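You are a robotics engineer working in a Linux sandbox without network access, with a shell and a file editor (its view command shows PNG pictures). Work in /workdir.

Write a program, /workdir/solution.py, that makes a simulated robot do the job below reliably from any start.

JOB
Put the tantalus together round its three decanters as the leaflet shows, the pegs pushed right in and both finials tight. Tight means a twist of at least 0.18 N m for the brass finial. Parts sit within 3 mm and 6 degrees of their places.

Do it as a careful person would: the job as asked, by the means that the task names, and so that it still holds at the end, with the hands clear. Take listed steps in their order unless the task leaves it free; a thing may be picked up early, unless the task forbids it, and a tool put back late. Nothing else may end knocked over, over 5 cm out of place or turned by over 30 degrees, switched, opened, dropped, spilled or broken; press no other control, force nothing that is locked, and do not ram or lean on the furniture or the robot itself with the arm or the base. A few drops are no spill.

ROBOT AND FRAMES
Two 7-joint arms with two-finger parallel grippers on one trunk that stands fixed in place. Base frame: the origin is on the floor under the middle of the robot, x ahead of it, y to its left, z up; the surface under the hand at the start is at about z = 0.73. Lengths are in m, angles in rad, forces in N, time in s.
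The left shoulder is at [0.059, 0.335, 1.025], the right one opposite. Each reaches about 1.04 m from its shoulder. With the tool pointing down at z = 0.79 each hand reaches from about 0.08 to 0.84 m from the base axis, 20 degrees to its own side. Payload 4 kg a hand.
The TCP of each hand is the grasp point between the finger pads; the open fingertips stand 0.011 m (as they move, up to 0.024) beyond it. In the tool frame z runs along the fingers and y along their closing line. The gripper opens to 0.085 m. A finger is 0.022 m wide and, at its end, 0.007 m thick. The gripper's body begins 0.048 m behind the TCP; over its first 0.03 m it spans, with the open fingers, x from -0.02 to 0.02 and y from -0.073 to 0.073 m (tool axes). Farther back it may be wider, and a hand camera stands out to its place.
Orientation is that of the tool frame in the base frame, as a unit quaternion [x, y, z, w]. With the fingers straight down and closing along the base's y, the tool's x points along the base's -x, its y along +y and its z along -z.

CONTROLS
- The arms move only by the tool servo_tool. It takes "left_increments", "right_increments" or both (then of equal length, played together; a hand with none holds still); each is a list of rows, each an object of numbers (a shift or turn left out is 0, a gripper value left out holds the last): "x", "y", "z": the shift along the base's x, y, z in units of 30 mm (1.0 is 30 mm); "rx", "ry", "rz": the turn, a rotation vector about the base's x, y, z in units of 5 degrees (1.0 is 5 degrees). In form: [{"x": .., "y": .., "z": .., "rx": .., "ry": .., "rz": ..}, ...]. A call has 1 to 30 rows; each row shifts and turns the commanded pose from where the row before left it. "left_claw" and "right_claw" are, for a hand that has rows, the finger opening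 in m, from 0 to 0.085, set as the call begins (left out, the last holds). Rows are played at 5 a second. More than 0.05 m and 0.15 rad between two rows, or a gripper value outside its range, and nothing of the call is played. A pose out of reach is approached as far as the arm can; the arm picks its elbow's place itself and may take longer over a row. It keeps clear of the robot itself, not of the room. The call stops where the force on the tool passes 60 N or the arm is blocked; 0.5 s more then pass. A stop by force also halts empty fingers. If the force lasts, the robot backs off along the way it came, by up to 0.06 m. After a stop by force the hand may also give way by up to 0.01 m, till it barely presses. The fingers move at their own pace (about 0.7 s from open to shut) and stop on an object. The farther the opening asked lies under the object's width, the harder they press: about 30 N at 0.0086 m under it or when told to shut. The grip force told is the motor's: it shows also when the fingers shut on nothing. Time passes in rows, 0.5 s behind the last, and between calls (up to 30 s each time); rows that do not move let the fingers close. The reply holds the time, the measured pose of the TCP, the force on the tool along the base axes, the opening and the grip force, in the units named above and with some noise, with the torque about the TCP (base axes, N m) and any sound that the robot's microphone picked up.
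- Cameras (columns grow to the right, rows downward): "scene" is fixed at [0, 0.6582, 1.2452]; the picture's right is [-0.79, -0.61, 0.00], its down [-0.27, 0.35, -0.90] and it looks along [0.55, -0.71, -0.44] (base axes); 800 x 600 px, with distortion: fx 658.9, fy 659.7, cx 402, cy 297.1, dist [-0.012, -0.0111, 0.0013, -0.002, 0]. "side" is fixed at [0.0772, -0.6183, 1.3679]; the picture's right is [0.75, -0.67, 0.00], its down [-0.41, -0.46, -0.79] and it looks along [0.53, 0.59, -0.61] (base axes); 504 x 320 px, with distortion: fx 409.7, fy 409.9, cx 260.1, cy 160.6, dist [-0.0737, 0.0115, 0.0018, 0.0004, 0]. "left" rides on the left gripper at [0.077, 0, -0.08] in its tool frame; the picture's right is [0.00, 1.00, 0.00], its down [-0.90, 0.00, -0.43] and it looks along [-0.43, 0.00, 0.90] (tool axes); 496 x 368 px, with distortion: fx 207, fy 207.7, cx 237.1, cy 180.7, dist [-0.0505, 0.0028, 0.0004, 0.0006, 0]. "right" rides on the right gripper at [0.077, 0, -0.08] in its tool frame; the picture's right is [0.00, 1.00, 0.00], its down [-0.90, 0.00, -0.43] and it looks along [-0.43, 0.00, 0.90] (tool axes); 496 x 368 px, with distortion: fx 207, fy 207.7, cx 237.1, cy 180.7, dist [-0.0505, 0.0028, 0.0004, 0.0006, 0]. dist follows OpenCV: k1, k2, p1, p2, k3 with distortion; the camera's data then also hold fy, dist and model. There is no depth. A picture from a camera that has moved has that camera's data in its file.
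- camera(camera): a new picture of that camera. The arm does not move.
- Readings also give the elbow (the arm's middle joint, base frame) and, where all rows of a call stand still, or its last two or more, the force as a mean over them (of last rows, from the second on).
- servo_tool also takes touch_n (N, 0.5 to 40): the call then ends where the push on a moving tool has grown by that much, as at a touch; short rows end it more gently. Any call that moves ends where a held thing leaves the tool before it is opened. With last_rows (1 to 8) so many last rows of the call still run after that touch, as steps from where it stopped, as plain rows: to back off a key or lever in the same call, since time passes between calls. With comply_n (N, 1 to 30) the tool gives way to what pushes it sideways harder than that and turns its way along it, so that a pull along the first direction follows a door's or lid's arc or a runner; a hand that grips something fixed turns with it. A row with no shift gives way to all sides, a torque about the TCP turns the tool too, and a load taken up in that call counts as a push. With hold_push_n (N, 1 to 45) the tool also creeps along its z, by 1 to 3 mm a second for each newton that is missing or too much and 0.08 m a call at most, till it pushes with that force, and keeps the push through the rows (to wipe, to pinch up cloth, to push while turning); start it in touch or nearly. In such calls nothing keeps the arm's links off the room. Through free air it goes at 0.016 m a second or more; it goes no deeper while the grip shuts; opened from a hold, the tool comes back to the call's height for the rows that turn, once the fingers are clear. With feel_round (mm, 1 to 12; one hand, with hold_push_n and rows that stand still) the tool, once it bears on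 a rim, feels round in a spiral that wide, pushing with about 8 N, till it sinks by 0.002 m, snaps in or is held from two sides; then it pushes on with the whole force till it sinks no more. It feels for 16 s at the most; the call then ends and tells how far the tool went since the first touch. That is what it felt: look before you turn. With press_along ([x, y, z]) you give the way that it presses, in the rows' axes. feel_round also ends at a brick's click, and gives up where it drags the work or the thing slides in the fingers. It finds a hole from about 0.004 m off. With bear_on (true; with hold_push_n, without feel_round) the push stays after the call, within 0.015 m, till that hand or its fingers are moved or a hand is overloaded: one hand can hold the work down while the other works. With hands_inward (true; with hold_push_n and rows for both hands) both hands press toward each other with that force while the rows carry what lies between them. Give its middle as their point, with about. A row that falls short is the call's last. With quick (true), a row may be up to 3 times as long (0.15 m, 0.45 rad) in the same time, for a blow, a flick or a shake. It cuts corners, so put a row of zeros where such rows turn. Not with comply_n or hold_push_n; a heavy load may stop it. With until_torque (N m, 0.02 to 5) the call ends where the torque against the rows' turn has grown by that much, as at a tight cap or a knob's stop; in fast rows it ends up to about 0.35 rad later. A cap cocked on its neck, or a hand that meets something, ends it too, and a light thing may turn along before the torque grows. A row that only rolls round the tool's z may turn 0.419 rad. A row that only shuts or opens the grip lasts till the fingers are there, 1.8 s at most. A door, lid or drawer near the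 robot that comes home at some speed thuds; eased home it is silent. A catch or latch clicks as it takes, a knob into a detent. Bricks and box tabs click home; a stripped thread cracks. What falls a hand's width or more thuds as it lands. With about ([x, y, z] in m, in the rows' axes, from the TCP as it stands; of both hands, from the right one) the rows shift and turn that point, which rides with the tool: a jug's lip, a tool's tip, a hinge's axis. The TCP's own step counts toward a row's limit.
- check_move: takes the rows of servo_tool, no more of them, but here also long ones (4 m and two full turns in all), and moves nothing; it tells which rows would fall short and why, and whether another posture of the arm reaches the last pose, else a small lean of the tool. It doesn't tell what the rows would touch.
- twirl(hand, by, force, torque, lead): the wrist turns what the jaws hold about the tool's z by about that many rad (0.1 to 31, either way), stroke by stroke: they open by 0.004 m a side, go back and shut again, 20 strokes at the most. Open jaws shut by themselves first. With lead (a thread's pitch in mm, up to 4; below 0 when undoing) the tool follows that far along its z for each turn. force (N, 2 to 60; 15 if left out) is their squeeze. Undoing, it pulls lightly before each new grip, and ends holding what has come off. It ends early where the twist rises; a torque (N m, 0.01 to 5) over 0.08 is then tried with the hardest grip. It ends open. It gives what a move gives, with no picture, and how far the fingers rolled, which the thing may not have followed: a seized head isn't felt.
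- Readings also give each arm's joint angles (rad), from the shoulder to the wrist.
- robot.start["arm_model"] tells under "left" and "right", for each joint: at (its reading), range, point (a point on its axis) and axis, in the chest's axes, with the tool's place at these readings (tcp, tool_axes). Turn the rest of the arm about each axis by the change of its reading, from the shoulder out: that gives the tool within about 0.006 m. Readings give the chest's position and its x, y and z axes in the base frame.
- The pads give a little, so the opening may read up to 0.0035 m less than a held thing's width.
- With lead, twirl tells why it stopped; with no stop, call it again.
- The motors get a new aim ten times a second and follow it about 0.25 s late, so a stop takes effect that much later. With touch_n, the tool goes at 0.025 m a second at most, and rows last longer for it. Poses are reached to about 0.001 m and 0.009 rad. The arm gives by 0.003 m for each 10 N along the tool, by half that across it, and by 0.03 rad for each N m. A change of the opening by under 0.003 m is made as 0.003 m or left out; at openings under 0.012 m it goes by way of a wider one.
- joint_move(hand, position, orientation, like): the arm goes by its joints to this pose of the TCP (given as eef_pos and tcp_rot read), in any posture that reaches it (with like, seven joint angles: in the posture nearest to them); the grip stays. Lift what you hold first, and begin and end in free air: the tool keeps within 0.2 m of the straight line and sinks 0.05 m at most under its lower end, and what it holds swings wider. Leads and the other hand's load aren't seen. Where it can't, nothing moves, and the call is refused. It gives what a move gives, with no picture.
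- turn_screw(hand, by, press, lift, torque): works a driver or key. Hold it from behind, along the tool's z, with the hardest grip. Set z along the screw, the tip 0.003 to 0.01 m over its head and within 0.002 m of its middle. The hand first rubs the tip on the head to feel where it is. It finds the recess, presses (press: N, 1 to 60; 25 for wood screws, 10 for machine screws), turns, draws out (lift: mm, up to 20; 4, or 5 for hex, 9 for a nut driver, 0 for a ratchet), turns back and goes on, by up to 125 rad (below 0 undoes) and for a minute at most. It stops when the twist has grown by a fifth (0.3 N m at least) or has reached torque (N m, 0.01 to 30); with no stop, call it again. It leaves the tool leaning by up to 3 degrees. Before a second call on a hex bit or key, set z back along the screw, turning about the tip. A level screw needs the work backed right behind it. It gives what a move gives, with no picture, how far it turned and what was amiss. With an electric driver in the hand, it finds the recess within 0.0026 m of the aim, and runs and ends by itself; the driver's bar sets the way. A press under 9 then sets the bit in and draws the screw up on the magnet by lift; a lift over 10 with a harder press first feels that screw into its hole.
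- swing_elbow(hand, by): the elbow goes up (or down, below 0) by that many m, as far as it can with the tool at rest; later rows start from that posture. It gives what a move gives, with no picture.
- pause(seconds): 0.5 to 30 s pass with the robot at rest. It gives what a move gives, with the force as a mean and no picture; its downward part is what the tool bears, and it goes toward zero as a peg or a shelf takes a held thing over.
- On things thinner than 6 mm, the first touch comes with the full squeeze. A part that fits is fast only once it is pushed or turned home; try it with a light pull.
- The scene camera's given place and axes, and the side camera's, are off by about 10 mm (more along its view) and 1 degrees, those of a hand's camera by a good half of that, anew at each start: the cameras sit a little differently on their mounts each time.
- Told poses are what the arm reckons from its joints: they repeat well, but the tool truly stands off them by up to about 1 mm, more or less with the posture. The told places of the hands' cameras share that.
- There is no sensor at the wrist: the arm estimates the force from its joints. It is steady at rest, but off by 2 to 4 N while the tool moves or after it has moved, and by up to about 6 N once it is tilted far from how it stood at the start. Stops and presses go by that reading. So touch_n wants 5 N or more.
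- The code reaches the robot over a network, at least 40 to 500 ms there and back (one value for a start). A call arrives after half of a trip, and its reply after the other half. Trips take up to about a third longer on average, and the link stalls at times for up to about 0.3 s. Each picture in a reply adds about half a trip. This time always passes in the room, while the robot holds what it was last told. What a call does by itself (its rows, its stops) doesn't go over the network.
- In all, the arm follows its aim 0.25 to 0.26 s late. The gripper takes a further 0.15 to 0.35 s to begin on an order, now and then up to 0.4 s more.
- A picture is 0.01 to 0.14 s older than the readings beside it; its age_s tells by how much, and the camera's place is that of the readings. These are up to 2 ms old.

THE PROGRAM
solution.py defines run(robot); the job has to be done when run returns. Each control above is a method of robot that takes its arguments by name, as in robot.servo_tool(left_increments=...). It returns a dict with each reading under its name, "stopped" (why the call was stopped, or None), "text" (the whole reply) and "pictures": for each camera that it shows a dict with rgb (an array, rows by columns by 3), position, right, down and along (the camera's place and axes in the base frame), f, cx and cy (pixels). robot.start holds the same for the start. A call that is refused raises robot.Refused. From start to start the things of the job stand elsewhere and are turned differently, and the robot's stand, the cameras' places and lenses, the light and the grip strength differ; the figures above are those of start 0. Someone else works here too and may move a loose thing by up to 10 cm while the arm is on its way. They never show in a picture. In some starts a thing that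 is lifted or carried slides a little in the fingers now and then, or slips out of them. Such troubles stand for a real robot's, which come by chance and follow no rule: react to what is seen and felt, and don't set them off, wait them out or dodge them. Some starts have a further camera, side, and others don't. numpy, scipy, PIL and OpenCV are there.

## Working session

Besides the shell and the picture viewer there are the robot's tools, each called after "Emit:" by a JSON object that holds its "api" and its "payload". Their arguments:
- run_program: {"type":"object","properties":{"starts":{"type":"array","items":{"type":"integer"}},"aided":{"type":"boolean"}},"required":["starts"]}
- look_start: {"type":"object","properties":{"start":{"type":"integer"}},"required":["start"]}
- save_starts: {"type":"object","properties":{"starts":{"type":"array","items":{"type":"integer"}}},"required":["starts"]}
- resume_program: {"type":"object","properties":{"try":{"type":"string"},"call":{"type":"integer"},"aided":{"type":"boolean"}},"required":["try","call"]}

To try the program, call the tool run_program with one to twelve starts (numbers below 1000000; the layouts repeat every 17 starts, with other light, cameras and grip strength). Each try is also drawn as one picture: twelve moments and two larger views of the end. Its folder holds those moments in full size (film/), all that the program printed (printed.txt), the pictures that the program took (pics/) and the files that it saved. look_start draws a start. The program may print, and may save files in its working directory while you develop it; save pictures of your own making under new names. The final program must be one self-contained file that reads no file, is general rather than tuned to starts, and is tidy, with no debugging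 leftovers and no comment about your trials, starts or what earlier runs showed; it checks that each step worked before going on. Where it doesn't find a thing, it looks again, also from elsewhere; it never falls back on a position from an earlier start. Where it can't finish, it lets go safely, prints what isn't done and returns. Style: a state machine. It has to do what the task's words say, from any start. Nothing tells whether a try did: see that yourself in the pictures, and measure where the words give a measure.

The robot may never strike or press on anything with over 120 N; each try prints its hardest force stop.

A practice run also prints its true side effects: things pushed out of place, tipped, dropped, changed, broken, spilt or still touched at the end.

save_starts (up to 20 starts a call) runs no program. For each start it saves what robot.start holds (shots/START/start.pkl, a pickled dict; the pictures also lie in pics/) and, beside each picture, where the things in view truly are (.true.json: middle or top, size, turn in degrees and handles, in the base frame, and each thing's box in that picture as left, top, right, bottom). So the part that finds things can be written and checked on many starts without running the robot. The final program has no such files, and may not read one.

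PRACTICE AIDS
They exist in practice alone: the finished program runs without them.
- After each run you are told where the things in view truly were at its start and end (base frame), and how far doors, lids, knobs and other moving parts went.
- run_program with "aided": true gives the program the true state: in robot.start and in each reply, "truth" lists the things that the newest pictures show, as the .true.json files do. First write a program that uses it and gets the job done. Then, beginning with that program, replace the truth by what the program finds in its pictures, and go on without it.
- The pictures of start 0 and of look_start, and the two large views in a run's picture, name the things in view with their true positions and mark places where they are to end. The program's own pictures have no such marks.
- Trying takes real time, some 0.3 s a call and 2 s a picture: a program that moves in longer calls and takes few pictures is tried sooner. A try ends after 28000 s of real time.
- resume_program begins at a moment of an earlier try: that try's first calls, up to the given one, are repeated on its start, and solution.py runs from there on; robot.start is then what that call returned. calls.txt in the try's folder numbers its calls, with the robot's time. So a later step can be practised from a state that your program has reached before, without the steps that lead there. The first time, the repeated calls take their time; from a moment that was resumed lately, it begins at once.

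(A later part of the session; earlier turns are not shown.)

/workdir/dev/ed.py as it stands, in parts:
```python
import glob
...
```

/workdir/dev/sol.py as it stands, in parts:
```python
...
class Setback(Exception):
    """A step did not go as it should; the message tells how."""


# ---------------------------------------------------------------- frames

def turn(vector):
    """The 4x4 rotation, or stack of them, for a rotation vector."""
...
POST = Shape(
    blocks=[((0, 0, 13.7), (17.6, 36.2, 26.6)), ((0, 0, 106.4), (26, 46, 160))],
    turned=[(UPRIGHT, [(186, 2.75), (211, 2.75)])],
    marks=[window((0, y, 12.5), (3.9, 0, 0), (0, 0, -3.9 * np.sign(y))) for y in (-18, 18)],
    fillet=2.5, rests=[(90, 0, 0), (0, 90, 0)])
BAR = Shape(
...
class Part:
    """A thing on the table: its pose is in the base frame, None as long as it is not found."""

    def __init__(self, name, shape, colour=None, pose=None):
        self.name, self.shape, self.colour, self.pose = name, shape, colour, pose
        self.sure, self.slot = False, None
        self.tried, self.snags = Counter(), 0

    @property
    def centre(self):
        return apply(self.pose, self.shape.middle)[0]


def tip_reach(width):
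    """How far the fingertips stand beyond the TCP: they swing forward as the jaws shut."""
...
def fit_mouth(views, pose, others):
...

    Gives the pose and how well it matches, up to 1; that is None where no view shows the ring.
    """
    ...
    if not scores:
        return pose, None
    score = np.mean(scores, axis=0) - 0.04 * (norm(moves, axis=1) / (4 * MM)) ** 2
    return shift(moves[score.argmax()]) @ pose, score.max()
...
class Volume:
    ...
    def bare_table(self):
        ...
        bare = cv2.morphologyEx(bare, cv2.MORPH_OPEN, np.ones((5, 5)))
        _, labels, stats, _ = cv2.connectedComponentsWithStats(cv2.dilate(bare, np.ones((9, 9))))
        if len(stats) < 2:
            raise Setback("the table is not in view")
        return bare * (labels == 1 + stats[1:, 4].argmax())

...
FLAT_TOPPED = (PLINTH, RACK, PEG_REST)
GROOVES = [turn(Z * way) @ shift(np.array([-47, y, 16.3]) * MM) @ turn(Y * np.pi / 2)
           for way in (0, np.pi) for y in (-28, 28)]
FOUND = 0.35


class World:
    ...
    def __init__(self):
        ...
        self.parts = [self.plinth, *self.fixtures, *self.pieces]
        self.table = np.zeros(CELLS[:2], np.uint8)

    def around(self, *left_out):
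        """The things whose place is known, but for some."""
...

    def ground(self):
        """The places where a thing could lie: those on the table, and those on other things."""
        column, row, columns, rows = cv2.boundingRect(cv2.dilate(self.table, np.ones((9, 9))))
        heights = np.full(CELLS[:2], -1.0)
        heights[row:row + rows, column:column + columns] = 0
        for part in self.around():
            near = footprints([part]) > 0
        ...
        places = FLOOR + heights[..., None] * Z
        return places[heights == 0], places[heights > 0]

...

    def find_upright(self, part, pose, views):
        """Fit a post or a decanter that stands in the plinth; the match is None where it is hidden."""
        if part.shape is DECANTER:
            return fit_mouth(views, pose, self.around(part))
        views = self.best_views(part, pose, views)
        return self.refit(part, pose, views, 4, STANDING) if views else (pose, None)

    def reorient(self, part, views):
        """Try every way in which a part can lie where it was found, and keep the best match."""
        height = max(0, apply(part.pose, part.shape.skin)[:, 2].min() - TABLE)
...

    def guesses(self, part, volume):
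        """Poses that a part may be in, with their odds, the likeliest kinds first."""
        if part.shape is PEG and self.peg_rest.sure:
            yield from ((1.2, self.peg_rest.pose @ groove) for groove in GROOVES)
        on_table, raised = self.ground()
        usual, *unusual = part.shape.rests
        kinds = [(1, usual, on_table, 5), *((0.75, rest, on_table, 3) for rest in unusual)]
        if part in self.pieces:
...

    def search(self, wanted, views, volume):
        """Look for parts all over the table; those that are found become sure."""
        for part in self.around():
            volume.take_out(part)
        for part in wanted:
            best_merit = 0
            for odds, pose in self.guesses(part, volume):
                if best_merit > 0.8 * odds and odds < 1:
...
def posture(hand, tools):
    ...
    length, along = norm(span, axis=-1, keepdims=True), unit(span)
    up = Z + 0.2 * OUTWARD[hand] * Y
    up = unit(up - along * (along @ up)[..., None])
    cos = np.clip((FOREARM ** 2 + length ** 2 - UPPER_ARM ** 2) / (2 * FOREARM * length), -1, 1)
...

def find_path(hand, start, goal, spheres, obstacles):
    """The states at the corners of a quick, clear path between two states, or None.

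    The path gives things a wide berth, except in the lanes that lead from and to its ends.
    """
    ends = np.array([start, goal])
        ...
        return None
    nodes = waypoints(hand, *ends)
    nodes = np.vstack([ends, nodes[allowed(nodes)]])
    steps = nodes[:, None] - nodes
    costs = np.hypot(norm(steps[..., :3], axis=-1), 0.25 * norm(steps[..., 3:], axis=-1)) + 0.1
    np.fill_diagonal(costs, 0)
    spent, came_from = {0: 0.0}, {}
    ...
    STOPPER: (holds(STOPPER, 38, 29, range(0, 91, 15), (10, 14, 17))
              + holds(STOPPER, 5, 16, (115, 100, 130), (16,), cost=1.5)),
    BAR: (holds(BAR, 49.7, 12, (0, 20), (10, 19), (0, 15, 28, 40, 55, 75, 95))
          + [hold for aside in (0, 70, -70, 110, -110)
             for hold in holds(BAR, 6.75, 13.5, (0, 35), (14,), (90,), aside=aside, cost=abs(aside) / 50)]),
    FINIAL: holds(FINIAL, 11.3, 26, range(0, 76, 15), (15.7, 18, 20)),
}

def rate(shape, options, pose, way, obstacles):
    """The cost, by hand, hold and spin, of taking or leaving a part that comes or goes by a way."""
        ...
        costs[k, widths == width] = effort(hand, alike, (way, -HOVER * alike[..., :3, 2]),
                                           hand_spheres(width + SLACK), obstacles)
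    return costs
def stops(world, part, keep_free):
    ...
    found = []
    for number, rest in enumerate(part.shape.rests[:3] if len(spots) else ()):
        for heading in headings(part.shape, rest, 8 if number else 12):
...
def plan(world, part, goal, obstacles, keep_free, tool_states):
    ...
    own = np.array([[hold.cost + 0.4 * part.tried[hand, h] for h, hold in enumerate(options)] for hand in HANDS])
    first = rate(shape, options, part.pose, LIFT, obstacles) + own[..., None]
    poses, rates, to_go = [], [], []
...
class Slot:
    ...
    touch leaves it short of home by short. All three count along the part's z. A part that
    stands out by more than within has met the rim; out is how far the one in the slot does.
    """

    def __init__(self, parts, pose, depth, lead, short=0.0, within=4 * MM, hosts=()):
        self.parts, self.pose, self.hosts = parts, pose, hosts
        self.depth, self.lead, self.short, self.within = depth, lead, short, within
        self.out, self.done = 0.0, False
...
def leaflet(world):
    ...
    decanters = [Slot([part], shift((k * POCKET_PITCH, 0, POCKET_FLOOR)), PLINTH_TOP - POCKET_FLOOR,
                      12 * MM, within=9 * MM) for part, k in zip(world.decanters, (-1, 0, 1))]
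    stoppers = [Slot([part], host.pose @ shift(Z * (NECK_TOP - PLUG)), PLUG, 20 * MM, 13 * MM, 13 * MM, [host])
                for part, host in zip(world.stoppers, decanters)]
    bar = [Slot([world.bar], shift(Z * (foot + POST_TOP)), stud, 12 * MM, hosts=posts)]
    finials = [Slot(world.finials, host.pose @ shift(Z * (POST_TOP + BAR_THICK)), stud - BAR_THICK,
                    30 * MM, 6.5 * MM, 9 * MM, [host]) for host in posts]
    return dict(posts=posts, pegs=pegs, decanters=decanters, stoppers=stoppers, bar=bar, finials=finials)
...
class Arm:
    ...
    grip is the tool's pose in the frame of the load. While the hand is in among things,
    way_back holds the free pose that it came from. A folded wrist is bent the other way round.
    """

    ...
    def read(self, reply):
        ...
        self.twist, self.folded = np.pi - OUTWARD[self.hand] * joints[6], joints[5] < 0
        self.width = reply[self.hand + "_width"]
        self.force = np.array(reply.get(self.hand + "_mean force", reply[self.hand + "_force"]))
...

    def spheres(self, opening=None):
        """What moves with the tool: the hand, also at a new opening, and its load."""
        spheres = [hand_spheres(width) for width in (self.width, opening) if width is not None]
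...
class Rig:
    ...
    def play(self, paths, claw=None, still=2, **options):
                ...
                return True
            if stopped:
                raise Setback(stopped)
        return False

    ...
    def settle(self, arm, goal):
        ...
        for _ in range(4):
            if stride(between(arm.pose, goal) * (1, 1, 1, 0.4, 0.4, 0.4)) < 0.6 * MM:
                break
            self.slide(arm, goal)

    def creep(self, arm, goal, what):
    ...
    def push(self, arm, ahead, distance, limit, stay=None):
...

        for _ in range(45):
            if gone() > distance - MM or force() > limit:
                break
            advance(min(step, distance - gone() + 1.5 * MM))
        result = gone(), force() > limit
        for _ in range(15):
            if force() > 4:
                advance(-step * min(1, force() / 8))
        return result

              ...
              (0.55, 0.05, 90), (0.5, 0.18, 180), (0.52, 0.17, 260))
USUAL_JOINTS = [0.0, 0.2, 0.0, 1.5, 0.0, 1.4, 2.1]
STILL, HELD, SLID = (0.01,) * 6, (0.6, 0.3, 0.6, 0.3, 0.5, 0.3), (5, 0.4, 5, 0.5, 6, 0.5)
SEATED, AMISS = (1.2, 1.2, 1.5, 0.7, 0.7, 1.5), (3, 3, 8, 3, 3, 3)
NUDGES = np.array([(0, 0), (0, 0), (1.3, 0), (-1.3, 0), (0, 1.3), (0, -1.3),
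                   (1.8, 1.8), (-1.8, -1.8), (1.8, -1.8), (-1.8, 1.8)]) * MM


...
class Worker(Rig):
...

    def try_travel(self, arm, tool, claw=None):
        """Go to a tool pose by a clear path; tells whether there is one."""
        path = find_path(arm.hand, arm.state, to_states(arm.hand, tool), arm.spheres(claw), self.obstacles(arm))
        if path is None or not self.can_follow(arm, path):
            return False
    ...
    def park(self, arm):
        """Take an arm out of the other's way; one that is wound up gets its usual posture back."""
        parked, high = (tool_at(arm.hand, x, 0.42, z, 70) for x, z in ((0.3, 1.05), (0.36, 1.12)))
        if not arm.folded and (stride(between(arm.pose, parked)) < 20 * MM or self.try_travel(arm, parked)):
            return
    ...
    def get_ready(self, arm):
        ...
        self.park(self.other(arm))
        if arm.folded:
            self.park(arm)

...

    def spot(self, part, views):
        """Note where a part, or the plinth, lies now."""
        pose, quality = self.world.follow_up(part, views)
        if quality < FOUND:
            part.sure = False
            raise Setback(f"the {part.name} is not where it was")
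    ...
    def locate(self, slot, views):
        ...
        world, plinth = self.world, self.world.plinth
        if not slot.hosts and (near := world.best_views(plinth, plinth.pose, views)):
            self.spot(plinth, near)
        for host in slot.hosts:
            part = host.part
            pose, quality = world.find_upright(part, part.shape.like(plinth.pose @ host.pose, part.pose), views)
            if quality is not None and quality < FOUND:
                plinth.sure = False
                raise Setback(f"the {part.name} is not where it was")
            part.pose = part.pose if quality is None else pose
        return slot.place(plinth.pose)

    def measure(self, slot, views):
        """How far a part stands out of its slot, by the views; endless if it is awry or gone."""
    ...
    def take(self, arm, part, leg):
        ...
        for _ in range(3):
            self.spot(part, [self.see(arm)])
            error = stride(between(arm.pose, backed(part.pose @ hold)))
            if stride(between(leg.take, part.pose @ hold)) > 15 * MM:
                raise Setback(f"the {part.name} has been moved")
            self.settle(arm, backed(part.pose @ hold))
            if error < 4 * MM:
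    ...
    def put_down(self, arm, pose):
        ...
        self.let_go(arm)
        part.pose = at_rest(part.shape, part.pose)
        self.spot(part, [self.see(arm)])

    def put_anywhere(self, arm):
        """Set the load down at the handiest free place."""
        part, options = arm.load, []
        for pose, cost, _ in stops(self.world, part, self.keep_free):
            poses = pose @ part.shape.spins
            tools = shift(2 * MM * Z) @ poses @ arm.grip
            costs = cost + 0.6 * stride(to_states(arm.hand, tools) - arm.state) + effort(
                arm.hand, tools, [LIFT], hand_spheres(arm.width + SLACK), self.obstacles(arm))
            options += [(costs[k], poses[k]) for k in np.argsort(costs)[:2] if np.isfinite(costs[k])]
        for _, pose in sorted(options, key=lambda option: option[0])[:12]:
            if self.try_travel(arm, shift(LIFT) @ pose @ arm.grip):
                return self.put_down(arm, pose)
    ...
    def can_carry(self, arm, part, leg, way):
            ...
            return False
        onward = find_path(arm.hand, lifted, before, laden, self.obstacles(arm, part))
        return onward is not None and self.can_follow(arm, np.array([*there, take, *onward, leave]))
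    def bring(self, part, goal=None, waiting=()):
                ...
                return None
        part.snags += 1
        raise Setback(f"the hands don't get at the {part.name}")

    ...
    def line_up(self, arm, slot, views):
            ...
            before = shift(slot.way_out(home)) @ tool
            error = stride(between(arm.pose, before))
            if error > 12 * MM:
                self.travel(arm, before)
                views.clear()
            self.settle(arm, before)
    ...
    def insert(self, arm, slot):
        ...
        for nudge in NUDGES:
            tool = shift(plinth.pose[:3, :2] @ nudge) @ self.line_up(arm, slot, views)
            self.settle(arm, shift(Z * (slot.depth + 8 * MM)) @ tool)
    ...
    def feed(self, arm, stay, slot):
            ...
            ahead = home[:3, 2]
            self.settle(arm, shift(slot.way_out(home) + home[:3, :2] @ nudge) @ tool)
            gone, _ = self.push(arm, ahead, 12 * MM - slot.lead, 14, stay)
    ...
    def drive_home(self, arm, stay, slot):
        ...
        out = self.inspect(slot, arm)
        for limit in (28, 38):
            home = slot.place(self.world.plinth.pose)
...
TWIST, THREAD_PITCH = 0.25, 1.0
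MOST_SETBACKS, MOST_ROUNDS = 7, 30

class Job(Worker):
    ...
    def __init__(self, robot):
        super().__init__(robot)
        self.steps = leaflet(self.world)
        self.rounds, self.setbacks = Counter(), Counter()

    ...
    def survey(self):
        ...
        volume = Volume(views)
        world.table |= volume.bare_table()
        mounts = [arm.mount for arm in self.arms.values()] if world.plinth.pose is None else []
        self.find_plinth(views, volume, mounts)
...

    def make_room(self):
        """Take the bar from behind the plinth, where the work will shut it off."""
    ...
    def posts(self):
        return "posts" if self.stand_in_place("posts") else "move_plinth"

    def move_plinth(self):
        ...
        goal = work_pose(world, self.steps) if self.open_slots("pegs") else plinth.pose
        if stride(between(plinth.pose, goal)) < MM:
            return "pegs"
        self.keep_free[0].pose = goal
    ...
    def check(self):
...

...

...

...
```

```bash
cd /workdir/dev && python3 - <<'EOF'
from ed import sub
sub("((0, 0, 106.4), (26, 46, 160))],\n    turned=[(UPRIGHT, [(186, 2.75), (211, 2.75)])],","((0, 0, 106.5), (26, 46, 159))],\n    turned=[(UPRIGHT, [(186, 2.9), (210.5, 2.9)])],")
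sub("fillet=2.5, rests","fillet=2.8, rests")

# ---------------- search
sub('''GROOVES = [turn(Z * way) @ shift(np.array([-47, y, 16.3]) * MM) @ turn(Y * np.pi / 2)
           for way in (0, np.pi) for y in (-28, 28)]
FOUND = 0.35
''','''IN_GROOVE = shift(np.array([-47, 0, 16.3]) * MM) @ turn(Y * np.pi / 2)
GROOVES = [turn(Z * way) @ shift(Y * y * MM) @ IN_GROOVE for way in (0, np.pi) for y in (-28, 28)]
FOUND, FARTHEST = 0.35, 0.95
''')
sub('''        self.table = np.zeros(CELLS[:2], np.uint8)

''','''        self.table, self.top = np.zeros(CELLS[:2], np.uint8), None

    def note_table(self, bare):
        """Add to the mask of the free table; top holds two opposite corners of the table top."""
        self.table |= bare
        wide = cv2.morphologyEx(self.table, cv2.MORPH_OPEN, np.ones((13, 13)))
        places = FLOOR[wide > 0]
        if not len(places):
            raise Setback("the table is not in view")
        self.top = np.array([places.min(0), places.max(0)])[:, :2]
        self.table &= self.over_table(FLOOR, 0.03)

    def over_table(self, points, margin):
        return ((points[..., :2] > self.top[0] - margin) & (points[..., :2] < self.top[1] + margin)).all(-1)

''')
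sub('''        _, labels, stats, _ = cv2.connectedComponentsWithStats(cv2.dilate(bare, np.ones((9, 9))))
        if len(stats) < 2:
            raise Setback("the table is not in view")
        return bare * (labels == 1 + stats[1:, 4].argmax())''','''        _, labels = cv2.connectedComponents(cv2.dilate(bare, np.ones((9, 9))))
        return bare * (labels == np.bincount(labels[bare > 0], minlength=1).argmax())''')
sub('''    def ground(self):
        """The places where a thing could lie: those on the table, and those on other things."""
        column, row, columns, rows = cv2.boundingRect(cv2.dilate(self.table, np.ones((9, 9))))
        heights = np.full(CELLS[:2], -1.0)
        heights[row:row + rows, column:column + columns] = 0
''','''    def ground(self, area):
        """The places in an area where a thing could lie: on the table, and on other things."""
        heights = np.where(self.over_table(FLOOR, 0.03), 0.0, -1.0)
''')
sub("        return places[heights == 0], places[heights > 0]","        return places[area & (heights == 0)], places[area & (heights > 0)]")
sub('''    def guesses(self, part, volume):
        """Poses that a part may be in, with their odds, the likeliest kinds first."""
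        if part.shape is PEG and self.peg_rest.sure:
            yield from ((1.2, self.peg_rest.pose @ groove) for groove in GROOVES)
        on_table, raised = self.ground()
        usual, *unusual = part.shape.rests
''','''    def guesses(self, part, volume, area):
        """Poses that a part may be in, with their odds, the likeliest kinds first."""
        on_table, raised = self.ground(area)
        if part.shape is PEG and self.peg_rest.sure:
            yield from ((1.2, self.peg_rest.pose @ groove) for groove in GROOVES)
        if part is self.peg_rest:
            for peg in volume.candidates(self.pegs[0], IN_GROOVE, on_table, 3):
                yield from ((1.2, peg @ inv(groove)) for groove in GROOVES[:2])
        if part.pose is not None:
            yield from ((1, pose) for pose in (part.pose, *part.dropped_in))
        usual, *unusual = part.shape.rests
''')
sub('''    def search(self, wanted, views, volume):
        """Look for parts all over the table; those that are found become sure."""
        for part in self.around():
            volume.take_out(part)
        for part in wanted:
            best_merit = 0
            for odds, pose in self.guesses(part, volume):''','''    def search(self, wanted, views, volume, area=FLOOR[..., 0] < FARTHEST):
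        """Look for parts in an area, or all over the table; those that are found become sure."""
        for part in self.around():
            volume.take_out(part)
        for part in wanted:
            best_merit = 0
            for odds, pose in self.guesses(part, volume, area):''')
sub('''    """A thing on the table: its pose is in the base frame, None as long as it is not found."""
''','''    """A thing on the table: its pose is in the base frame, None as long as it is not found.

    dropped_in lists the poses that it takes if it falls into the slot that it is bound for.
    """
''')
sub("        self.tried, self.snags = Counter(), 0\n","        self.tried, self.snags, self.dropped_in = Counter(), 0, []\n")
sub('''    def find_upright(self, part, pose, views):
        """Fit a post or a decanter that stands in the plinth; the match is None where it is hidden."""
        if part.shape is DECANTER:
            return fit_mouth(views, pose, self.around(part))
        views = self.best_views(part, pose, views)
        return self.refit(part, pose, views, 4, STANDING) if views else (pose, None)
''','''    def find_upright(self, part, pose, views):
        """Note just where a post or a decanter stands in the plinth, if the views show that."""
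        if part.shape is DECANTER:
            pose, quality = fit_mouth(views, pose, self.around(part))
        else:
            pose, quality = fit_edges(views, POST, pose, STANDING, self.around(part), 4)
        if quality > (0.25 if part.shape is DECANTER else 0.4):
            part.pose = pose
''')
sub('''    Gives the pose and how well it matches, up to 1; that is None where no view shows the ring.''','''    Gives the pose and how well it matches, up to 1.''')
sub("        return pose, None\n    score","        return pose, 0\n    score")

# ---------------- paths
sub('''    up = Z + 0.2 * OUTWARD[hand] * Y
    up = unit(up - along * (along @ up)[..., None])''','''    up = unit(Z - along * along[..., 2:])''')
sub('''def find_path(hand, start, goal, spheres, obstacles):
    """The states at the corners of a quick, clear path between two states, or None.

    The path gives things a wide berth, except in the lanes that lead from and to its ends.
    """''','''def find_path(hand, start, goal, spheres, obstacles, bounds=None):
    """The states at the corners of a quick, clear path between two states, or None.

    The path gives things a wide berth, except in the lanes that lead from and to its ends.
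    It has its corners within the bounds, which are the least and the greatest x and y.
    """''')
sub('''    nodes = waypoints(hand, *ends)
''','''    nodes = waypoints(hand, *ends)
    if bounds is not None:
        nodes[:, :2] = nodes[:, :2].clip(np.minimum(bounds[0], ends[:, :2].min(0)),
                                         np.maximum(bounds[1], ends[:, :2].max(0)))
''')

# ---------------- plans
sub('''              + holds(STOPPER, 5, 16, (115, 100, 130), (16,), cost=1.5)),''','''              + holds(STOPPER, 5, 16, (115, 100, 130), (16,), cost=1.5)
              + holds(STOPPER, 26, 52, (0,), (14, 18), (90,), cost=3)),''')
sub('''    FINIAL: holds(FINIAL, 11.3, 26, range(0, 76, 15), (15.7, 18, 20)),''','''    FINIAL: (holds(FINIAL, 11.3, 26, range(0, 91, 15), (15.7, 18, 20))
             + holds(FINIAL, 13, 26, (0,), (16,), (90,), cost=3)),''')
sub("enumerate(part.shape.rests[:3] if len(spots) else ())","enumerate(part.shape.rests[:2] if len(spots) else ())")
sub('''def rate(shape, options, pose, way, obstacles):''','''def rate(shape, options, pose, way, obstacles, least_gap=2.5 * MM):''')
sub('''                                           hand_spheres(width + SLACK), obstacles)''','''                                           hand_spheres(width + SLACK), obstacles, least_gap)''')
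sub('''    first = rate(shape, options, part.pose, LIFT, obstacles) + own[..., None]''','''    first = rate(shape, options, part.pose, LIFT, obstacles, (0.5 if part.snags else 1.5) * MM) + own[..., None]''')
sub('''    stands out by more than within has met the rim; out is how far the one in the slot does.
    """

    def __init__(self, parts, pose, depth, lead, short=0.0, within=4 * MM, hosts=()):
        self.parts, self.pose, self.hosts = parts, pose, hosts''','''    stands out by more than within has met the rim; out is how far the one in the slot does.
    play is how far a part may be off to the side and still go in.
    """

    def __init__(self, parts, pose, depth, lead, short=0.0, within=9 * MM, hosts=(), play=MM):
        self.parts, self.pose, self.hosts, self.play = parts, pose, hosts, play''')
sub('''                      12 * MM, within=9 * MM) for part''','''                      12 * MM, play=1.6 * MM) for part''')
sub('''20 * MM, 13 * MM, 13 * MM, [host])
''','''20 * MM, 13 * MM, 13 * MM,
                     [host], 1.4 * MM)
''')
sub("30 * MM, 6.5 * MM, 9 * MM, [host]) for host in posts]","30 * MM, 6.5 * MM, 9 * MM, [host], 0.7 * MM) for host in posts]")

# ---------------- robot
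sub('''    """A step did not go as it should; the message tells how."""
''','''    """A step did not go as it should; the message tells how."""


class Blocked(Setback):
    """An arm did not get on."""
''')
sub('''            if stopped:
                raise Setback(stopped)
''','''            if stopped:
                raise (Blocked if "blocked" in stopped else Setback)(stopped)
''')
sub('''    way_back holds the free pose that it came from. A folded wrist is bent the other way round.
''','''    way_back holds the free pose that it came from. A folded wrist is bent the other way round,
    and swivel is the turn of the upper arm, which is 0 with the elbow at its highest.
''')
sub('''        self.width = reply[self.hand + "_width"]''','''        self.swivel, self.width = abs(joints[2]), reply[self.hand + "_width"]''')
sub('''    def spheres(self, opening=None):
        """What moves''','''    @property
    def tangled(self):
        return self.folded or self.swivel > 1.6

    def spheres(self, opening=None):
        """What moves''')
sub('''            if stride(between(arm.pose, goal) * (1, 1, 1, 0.4, 0.4, 0.4)) < 0.6 * MM:
                break
            self.slide(arm, goal)
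''','''            error = stride(between(arm.pose, goal) * (1, 1, 1, 0.4, 0.4, 0.4))
            if error < 0.6 * MM or self.slide(arm, goal, 5 * MM, touch_n=12):
                break
''')
sub('''        for _ in range(45):
            if gone() > distance - MM or force() > limit:
                break
            advance(min(step, distance - gone() + 1.5 * MM))
        result = gone(), force() > limit
''','''        try:
            for _ in range(45):
                if gone() > distance - MM or force() > limit:
                    break
                advance(min(step, distance - gone() + 1.5 * MM))
            result = gone(), force() > limit
        except Blocked:
            result = gone(), True
''')

# ---------------- skills
sub('''NUDGES = np.array([(0, 0), (0, 0), (1.3, 0), (-1.3, 0), (0, 1.3), (0, -1.3),
                   (1.8, 1.8), (-1.8, -1.8), (1.8, -1.8), (-1.8, 1.8)]) * MM
''','''NUDGES = [np.sqrt(0.9 * k) * np.array([np.cos(2.4 * k), np.sin(2.4 * k)]) for k in range(14)]
''')
sub('''        path = find_path(arm.hand, arm.state, to_states(arm.hand, tool), arm.spheres(claw), self.obstacles(arm))
''','''        if arm.swivel > 0.5 and not arm.tangled:
            self.call("swing_elbow", hand=arm.hand, by=0.3)
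        path = find_path(arm.hand, arm.state, to_states(arm.hand, tool), arm.spheres(claw),
                         self.obstacles(arm), self.inland() if arm.load else None)
''')
sub('''    def try_travel(self''','''    def inland(self):
        """The bounds within which parts are carried: well over the table."""
        return self.world.top + [[0.08], [-0.08]]

    def try_travel(self''')
sub('''        """Take an arm out of the other's way; one that is wound up gets its usual posture back."""
        parked, high = (tool_at(arm.hand, x, 0.42, z, 70) for x, z in ((0.3, 1.05), (0.36, 1.12)))
        if not arm.folded and''','''        """Take an arm out of the other's way; one that is tangled gets its usual posture back."""
        parked, high = tool_at(arm.hand, 0.43, 0.47, 1.05, 80), tool_at(arm.hand, 0.44, 0.33, 1.11, 80)
        if not arm.tangled and''')
sub("USUAL_JOINTS = [0.0, 0.2, 0.0, 1.5, 0.0, 1.4, 2.1]","USUAL_JOINTS = [0.0, 0.2, 0.0, 1.5, 0.0, 1.4, 1.8]")
sub('''        if arm.folded:
            self.park(arm)''','''        if arm.tangled:
            self.park(arm)''')
sub('''    def spot(self, part, views):
        """Note where a part, or the plinth, lies now."""
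        pose, quality = self.world.follow_up(part, views)
        if quality < FOUND:
''','''    def spot(self, part, views, within=np.inf):
        """Note where a part, or the plinth, lies now; that should be near where it was."""
        pose, quality = self.world.follow_up(part, views)
        if quality < FOUND or stride(between(part.pose, pose)) > within:
''')
sub('''        if not slot.hosts and (near := world.best_views(plinth, plinth.pose, views)):
            self.spot(plinth, near)
        for host in slot.hosts:
            part = host.part
            pose, quality = world.find_upright(part, part.shape.like(plinth.pose @ host.pose, part.pose), views)
            if quality is not None and quality < FOUND:
                plinth.sure = False
                raise Setback(f"the {part.name} is not where it was")
            part.pose = part.pose if quality is None else pose
        return slot.place(plinth.pose)
''','''        for host in slot.hosts:
            world.find_upright(host.part, host.part.shape.like(plinth.pose @ host.pose, host.part.pose), views)
        near = [] if slot.hosts else world.best_views(plinth, plinth.pose, views)
        if near and slot.parts[0].shape is DECANTER:
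            pose, quality = world.refit(plinth, plinth.pose, near, 3, STANDING)
            return slot.place(pose if quality > 0.6 else plinth.pose)
        if near:
            self.spot(plinth, near)
        return slot.place(plinth.pose)
''')
sub('''            self.spot(part, [self.see(arm)])
            error = stride(between(arm.pose, backed(part.pose @ hold)))
            if stride(between(leg.take, part.pose @ hold)) > 15 * MM:
                raise Setback(f"the {part.name} has been moved")
            self.settle''','''            view = self.see(arm)
            self.spot(part, [view], 20 * MM)
            error = stride(between(arm.pose, backed(part.pose @ hold)))
            self.settle''')
sub('''        self.spot(part, [self.see(arm)])
        if stride(between(arm.pose, part.pose @ hold)) > 6 * MM:
            raise Setback(f"the {part.name} has been moved")
        self.settle(arm, part.pose @ hold)
''','''        pose, quality = self.world.follow_up(part, [view, self.see(arm)])
        if quality > FOUND and stride(between(arm.pose, pose @ hold)) < 6 * MM:
            part.pose = pose
        self.settle(arm, part.pose @ hold)
''')
sub('''        part.pose = at_rest(part.shape, part.pose)
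        self.spot(part, [self.see(arm)])
''','''        part.pose = at_rest(part.shape, part.pose)
        self.spot(part, [self.see(arm)], 20 * MM)
''')
sub('''            poses = pose @ part.shape.spins
            tools = shift(2 * MM * Z) @ poses @ arm.grip
            costs = cost + 0.6 * stride(to_states(arm.hand, tools) - arm.state) + effort(
                arm.hand, tools, [LIFT], hand_spheres(arm.width + SLACK), self.obstacles(arm))
''','''            poses = pose @ part.shape.spins
            drops = (-headroom(spheres, poses @ arm.grip)).clip(0, 0.02)
            poses = shift(np.outer(drops, Z)) @ poses
            tools = shift(2 * MM * Z) @ poses @ arm.grip
            costs = (cost + 100 * drops + 0.6 * stride(to_states(arm.hand, tools) - arm.state)
                     + effort(arm.hand, tools, [LIFT], spheres, self.obstacles(arm)))
''')
sub("        part, options = arm.load, []\n","        part, spheres, options = arm.load, hand_spheres(arm.width + SLACK), []\n")
sub("laden, self.obstacles(arm, part))","laden, self.obstacles(arm, part), self.inland())")
sub('''        part.snags += 1
        raise''','''        part.snags, part.sure = part.snags + 1, False
        raise''')
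sub('''            error = stride(between(arm.pose, before))
            if error > 12 * MM:''','''            error = stride(between(arm.pose, before))
            if min(headroom(arm.spheres(), before), gaps(hand_spheres(arm.width), before, self.obstacles(arm))) < 0:
                raise Setback(f"the {arm.load.name} sits awry in the fingers")
            if error > 12 * MM:''')
sub("plinth.pose[:3, :2] @ nudge) @ self.line_up","plinth.pose[:3, :2] @ nudge * slot.play) @ self.line_up")
sub("home[:3, :2] @ nudge) @ tool)","home[:3, :2] @ nudge * slot.play) @ tool)")
sub("for limit in (28, 38):","for limit in (22, 36):")

# ---------------- job
sub("MOST_SETBACKS, MOST_ROUNDS = 7, 30","MOST_SETBACKS, MOST_ROUNDS = 10, 40")
sub("        self.steps = leaflet(self.world)\n","        self.steps, self.plinth_placed = leaflet(self.world), False\n")
sub("        world.table |= volume.bare_table()\n","        world.note_table(volume.bare_table())\n")
sub('''    def make_room(self):''','''    def seek(self):
        """Look for a lost part round the place where it was last."""
        world = self.world
        for part in [part for part in world.pieces if not part.sure][:1]:
            views = self.look_round(np.r_[part.centre[:2], TABLE], 0.24 if part.shape is POST else 0.18)
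            self.verify(views)
            world.search([part], views, Volume(views), norm(FLOOR[..., :2] - part.centre[:2], axis=-1) < 0.2)
            if part.sure:
                world.reorient(part, self.look_round(part.centre, 0.08) or views)
            return "seek" if part.sure else "survey"
        return "make_room"

    def make_room(self):''')
sub('''        return "posts" if self.stand_in_place("posts") else "move_plinth"''','''        return "posts" if self.stand_in_place("posts") else "pegs" if self.plinth_placed else "move_plinth"''')
sub('''        if stride(between(plinth.pose, goal)) < MM:
            return "pegs"''','''        self.plinth_placed = stride(between(plinth.pose, goal)) < MM
        if self.plinth_placed:
            return "pegs"''')
sub('''        self.spot(plinth, [self.see(arm)])
        if stride(between(tool, plinth.pose @ hold)) > 10 * MM:
            raise Setback("the plinth has been moved")
''','''        self.spot(plinth, [self.see(arm)], 10 * MM)
''')
sub('''        return "make_room" if all(part.sure for part in (self.world.plinth, *self.world.pieces)) else "survey"''',
'''        known = self.world.plinth.sure and all(part.pose is not None for part in self.world.pieces)
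        return "seek" if known else "survey"''')
sub('''        return part.shape is PEG or abs(part.pose[2, :3] - part.shape.rests[0][2, :3])[2] < 0.1''',
'''        usual = IN_GROOVE if part.shape is PEG else part.shape.rests[0]
        return abs(part.pose[2, 2] - usual[2, 2]) < 0.1 and abs(part.pose[2, 3] - TABLE - usual[2, 3]) < 4 * MM''')
sub('''        stop_short = home[:3, 2] * min(slot.short, 0)
''','''        part.dropped_in = [] if part.shape is PEG else [shift(Z * slot.short) @ home]
        stop_short = home[:3, 2] * min(slot.short, 0)
''')
sub('''        slot.done = self.inspect(slot, arm) < 2 * MM and "torque asked" in (stopped or "")
''','''        slot.done = self.inspect(slot, arm) < 5 * MM and "torque asked" in (stopped or "")
''')
sub("not 3 * MM < self.measure(slot, near) < np.inf","not (2.5 if step == \"pegs\" else 5) * MM < self.measure(slot, near) < np.inf")
EOF
sed -n 1,60p t15.py; cat t10.py | head -60
```

```text
from maps import *
L=pickle.load(open('layouts.pkl','rb')); TB=pickle.load(open('tables.pkl','rb'))
SH['peg rest']=(PEG_REST,'seam'); SH['rack']=(RACK,'seam')
def world(n):
    w=World(); w.table=TB[n].astype(np.uint8)
    for name,pose in L[n][0]:
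        sh,c=SH[name]
        p=[p for p in w.parts if p.shape is sh and p.colour==c and not p.sure][0]
        p.pose=lying(sh,pose); p.sure=True
    return w
if __name__=='__main__':
  print(len(BACKSTOPS))
  for n in range(17):
    w=world(n); S=leaflet(w); t=time.time()
    try: P=work_pose(w,S)
    except Setback as e: print(n,e); continue
    fx=w.fixtures
    print(n,w.plinth.pose[:2,3],(between(w.plinth.pose,P)/MD)[[0,1,5]],round(time.time()-t,1),[(round(float(T[0][0]),2),T[0][1],len(T)) for T in (teams(s,P,fx) for s in S['pegs'])])
from util import *
verbose=len(sys.argv)>1
TB={}; Q={}
for n in map(int,sys.argv[1:]) if verbose else range(17):
    V,M,truth=surveydata(n,False); colourviews(V); t=time.time(); out=[]
    w=World(); W=[v for v in V if v.tag=='survey']; vol=Volume(W); w.table=vol.bare_table()
    pose=vol.candidates(w.plinth,PLINTH.rests[0],w.ground()[0],1)[0]
    pose=PLINTH.like(pose,turn(-Z*np.pi/2))
    pose,q=w.refit(w.plinth,pose,W,12,mounts=list(M.values())); w.put(w.plinth,pose)
    print(n,'plinth',round(q,2),poseerr(w.plinth,pose,truth)[0],end=' ')
    w.search([w.fixtures[0],w.bar,*w.posts,*w.decanters],W,vol)
    pose,q=w.refit(w.plinth,pose,V,6,mounts=list(M.values())); w.put(w.plinth,pose)
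    vol=Volume(V); w.search([p for p in w.parts if not p.sure],V,vol); print('t',round(time.time()-t,1))
    TB[n]=Volume(V).bare_table()|cv2.dilate(footprints([p for p in w.around() if p.shape is not LEAFLET]),np.ones((11,11)))
    for p in w.parts:
        if not p.sure: print('    MISSING',p.name); continue
        pose,q=w.refit(p,p.pose,w.best_views(p,p.pose,V),5); w.put(p,pose); e=poseerr(p,pose,truth); Q.setdefault(p.name.split()[-1],[]).append(round(float(q),2))
        if verbose or e[1]>(2.5 if p.shape is not LEAFLET else 8): print('   ',p.name,e[0],round(q,2))
for k in Q: print(k,sorted(Q[k])[:4],np.median(Q[k]))
if not verbose: pickle.dump(TB,open('tables.pkl','wb'))
```

```bash
cd /workdir && wc -l src/*.py && cat dev/hook.py && cat dev/build.py && cat dev/t15.py
```

```text
   347 src/a_geometry.py
   254 src/b_vision.py
   290 src/c_search.py
   162 src/d_paths.py
   245 src/e_plans.py
   200 src/f_robot.py
   380 src/g_skills.py
   346 src/h_job.py
  2224 total
import pickle, time, traceback, os, resource
np.set_printoptions(suppress=True, precision=1, linewidth=250, legacy='1.25')
_MD = np.repeat((MM, DEG), 3)
_NAMES = {'plinth': 'tantalus plinth', 'post': 'end post', 'bar': 'locking bar', 'peg': 'brass peg', 'finial': 'brass finial', 'leaflet': 'tantalus leaflet'}
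class _Robot:
    def __init__(s, robot):
        s.r = robot; s.start = robot.start; s.Refused = robot.Refused; s.n = 0; s.t = robot.start.get('time', 0); s.truth = []; s.last = None
        s.f = open('log.txt', 'w', buffering=1); s.depth = 0
    def log(s, *a): print(f'{s.n:4d} {s.t:6.0f} ' + ' ' * s.depth, *a, file=s.f)
    def __getattr__(s, name):
        def call(**k):
            s.n += 1
            try: r = getattr(s.r, name)(**k)
            except s.Refused as e: s.log('REFUSED', name, e); raise
            if 'time' in r: s.t = r['time']
            if name == 'camera': s.truth = r.get('truth') or []
            elif name == 'check_move':
                for key in r:
                    if 'fall short' in key: s.log('  short:', key, str(r[key])[:230])
            else:
                s.last = r
                if r.get('stopped') and 'as much as' not in r['stopped']: s.log('STOPPED', r['stopped'][:150])
                for key in r:
                    if 'sound' in key or 'hear' in key: s.log('SOUND', r[key])
                if name == 'joint_move': s.log('JOINT_MOVE', r[k['hand'] + '_joint angles'])
                if name == 'twirl': s.log('twirl', k['by'], r.get('fingers rolled'), r.get('strokes'), 'z', r[k['hand'] + '_eef_pos'], 'M', r[k['hand'] + '_moment'], 'F', r[k['hand'] + '_force'], 'w', r[k['hand'] + '_width'])
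            return r
        return call
def _err(R, part, pose):
    c = apply(pose, part.shape.middle * (1, 1, 29 / 27.75) if part.shape is BAR else part.shape.middle)[0]
    L = [t for t in R.truth if t['name'] == _NAMES.get(part.name, part.name)]
    if not L: return ''
    t = min(L, key=lambda t: norm(c - t['centre']))
    return f"err {(c - t['centre']) / MM} tilt {np.arccos(np.clip(pose[2, 2], -1, 1)) / DEG:.0f}/{t.get('tilt', 0)}" + (f" yaw {np.arctan2(pose[1, 0], pose[0, 0]) / DEG:.1f}/{t['yaw']}" if not part.shape.round and pose[2, 2] > 0.9 else '')
def _st(arm): return str((arm.state / _MD).round().astype(int))
def _traced(name, show=lambda *a, **k: '', after=None):
    f = getattr(Job, name)
    def g(self, *a, **k):
        R = self.robot; R.log(name.upper() if name in _STATES else name, show(self, *a, **k)); R.depth += 1
        try:
            r = f(self, *a, **k)
            if after: R.log('->', after(self, r, *a, **k))
            return r
        except Setback as e:
            if name in _STATES: R.log('SETBACK', e)
            raise
        finally: R.depth -= 1
    setattr(Job, name, g)
_STATES = 'survey make_room posts move_plinth pegs decanters stoppers bar finials check recover give_up finish'.split()
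for _n in _STATES: _traced(_n, lambda s: f'cpu {time.process_time():.0f}', (lambda s, r: '\n' + '\n'.join(f'      {p.name} {p.sure} ' + (f'{p.centre / MM} ' + _err(s.robot.everything(), p, p.pose) if p.pose is not None else '') for p in s.world.parts)) if _n == 'survey' else None)
_traced('take', lambda s, arm, part, leg: f"{part.name} {arm.hand} {(to_states(arm.hand, leg.take) / _MD).round()} -> {(to_states(arm.hand, leg.leave) / _MD).round()} {'stop' if leg.stop is not None else ''}", lambda s, r, arm, *a: f'w {arm.width / MM:.1f} F {arm.force}')
_traced('put_down'); _traced('put_anywhere'); _traced('insert'); _traced('feed'); _traced('back_up', after=lambda s, r, stay, *a: f'{_st(stay)} F {stay.force}'); _traced('drive_home'); _traced('tighten'); _traced('press_on_top'); _traced('line_up')
_traced('measure', after=lambda s, r, *a: f'out {r / MM:.1f}')
_traced('lower', lambda s, arm, goal: f'F {arm.force}', lambda s, r, arm, goal: f'{between(goal, arm.pose) / _MD} F {arm.force}')
_traced('push', lambda s, arm, ahead, distance, limit, stay=None: f'{distance / MM:.1f} lim {limit}', lambda s, r, *a: f'gone {r[0] / MM:.1f} {r[1]}')
_traced('look_round', after=lambda s, r, *a: f'{len(r)} views')
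_play = Job.play
def _logged_play(self, paths, claw=None, still=2, **o):
    start = {arm: arm.pose for arm in paths}
    r = _play(self, paths, claw, still, **o)
    if still == 3 and any(paths.values()): self.robot.log('   ', ' | '.join(f'{arm.hand[0]} {between(start[arm], arm.pose)[:3] / MM} F {arm.force}' for arm in paths))
    return r
Job.play = _logged_play
_follow = Job.follow
def _logged_follow(self, arm, path, claw=None):
    t = self.robot.t; _follow(self, arm, path, claw)
    tw = wound(posture(arm.hand, arm.pose)[3], arm.twist)
    self.robot.log(f'go {arm.hand[0]} {_st(arm)} n{len(path)} {self.robot.t - t:.0f}s twist {arm.twist / DEG:.0f}/{tw / DEG:.0f} bend {posture(arm.hand, arm.pose)[2]:.2f} q {self.robot.last[arm.hand + "_joint angles"]}' + (f' OFF {(arm.state - path[-1]) / _MD}' if stride(arm.state - path[-1]) > 4 * MM else ''))
Job.follow = _logged_follow
_look = Job.look
def _logged_look(self, arm):
    v = _look(self, arm); R = self.robot; v.meta = (R.n, arm.hand, v.told, v.tool, arm.width); v.truth = R.truth
    for t in R.truth:
        R.all = [u for u in R.all if u['name'] != t['name'] or norm(np.subtract(u['centre'], t['centre'])) > 0.01] + [t]
    return v
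Job.look = _logged_look
def _everything(R):
    class E: truth = R.all
    return E
_Robot.everything = _everything; _Robot.all = []
def _record(kind, part, prior, pose, quality, views, world, extra=None):
    J = _JOB[0]
    pickle.dump(dict(n=J.robot.n, kind=kind, part=world.parts.index(part), prior=prior, pose=pose, quality=quality, views=[v.meta for v in views], mounts={h: a.mount.copy() for h, a in J.arms.items()}, lights=dict(J.lights), world=[(p.pose, p.sure) for p in world.parts], extra=extra, truth=views[-1].truth if views else None), _FITS); _FITS.flush()
_follow_up = World.follow_up
def _logged_follow_up(self, part, views, near=LEVEL, far=LEVEL):
    pose, q = _follow_up(self, part, views, near, far); R = _JOB[0].robot
    held = [a for a in _JOB[0].arms.values() if a.load is part]
    _record('follow', part, part.pose, pose, q, views, self, (near, far))
    R.log(f"fit {part.name}{' held' if held else ''} q {q:.2f} x{len(views)} d {between(part.pose @ shift(part.shape.middle), pose @ shift(part.shape.middle)) / _MD}", _err(R, part, pose))
    return pose, q
World.follow_up = _logged_follow_up
_find_upright = World.find_upright
def _logged_find_upright(self, part, prior, views):
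    pose, q = _find_upright(self, part, prior, views); R = _JOB[0].robot
    _record('upright', part, prior, pose, q, views, self, (None, None))
    R.log(f"host {part.name} q {q and round(float(q), 2)} x{len(views)} d {between(prior, pose) / _MD}", _err(R, part, pose))
    return pose, q
World.find_upright = _logged_find_upright
_JOB = []
def run(robot):
    global _FITS
    _FITS = open('fits.pkl', 'wb')
    job = Job(_Robot(robot)); _JOB.append(job)
    try: job.run()
    except Exception:
        job.robot.log(traceback.format_exc()); print(traceback.format_exc()[-600:])
    print(f'time {job.robot.t:.0f} calls {job.robot.n} cpu {time.process_time():.0f} mem {resource.getrusage(0).ru_maxrss // 1024}')
import sys,glob
src=''.join(open(f).read() for f in sorted(glob.glob('/workdir/src/*.py')))
open('/workdir/dev/sol.py','w').write(src)
if len(sys.argv)>1:
    open('/workdir/solution.py','w').write(src+''.join('\n'+open('/workdir/dev/'+f+'.py').read() for f in sys.argv[1:] if f!='final'))
from maps import *
L=pickle.load(open('layouts.pkl','rb')); TB=pickle.load(open('tables.pkl','rb'))
SH['peg rest']=(PEG_REST,'seam'); SH['rack']=(RACK,'seam')
def world(n):
    w=World(); w.table=TB[n].astype(np.uint8)
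    for name,pose in L[n][0]:
        sh,c=SH[name]
        p=[p for p in w.parts if p.shape is sh and p.colour==c and not p.sure][0]
        p.pose=lying(sh,pose); p.sure=True
    return w
if __name__=='__main__':
  print(len(BACKSTOPS))
  for n in range(17):
    w=world(n); S=leaflet(w); t=time.time()
    try: P=work_pose(w,S)
    except Setback as e: print(n,e); continue
    fx=w.fixtures
    print(n,w.plinth.pose[:2,3],(between(w.plinth.pose,P)/MD)[[0,1,5]],round(time.time()-t,1),[(round(float(T[0][0]),2),T[0][1],len(T)) for T in (teams(s,P,fx) for s in S['pegs'])])
```

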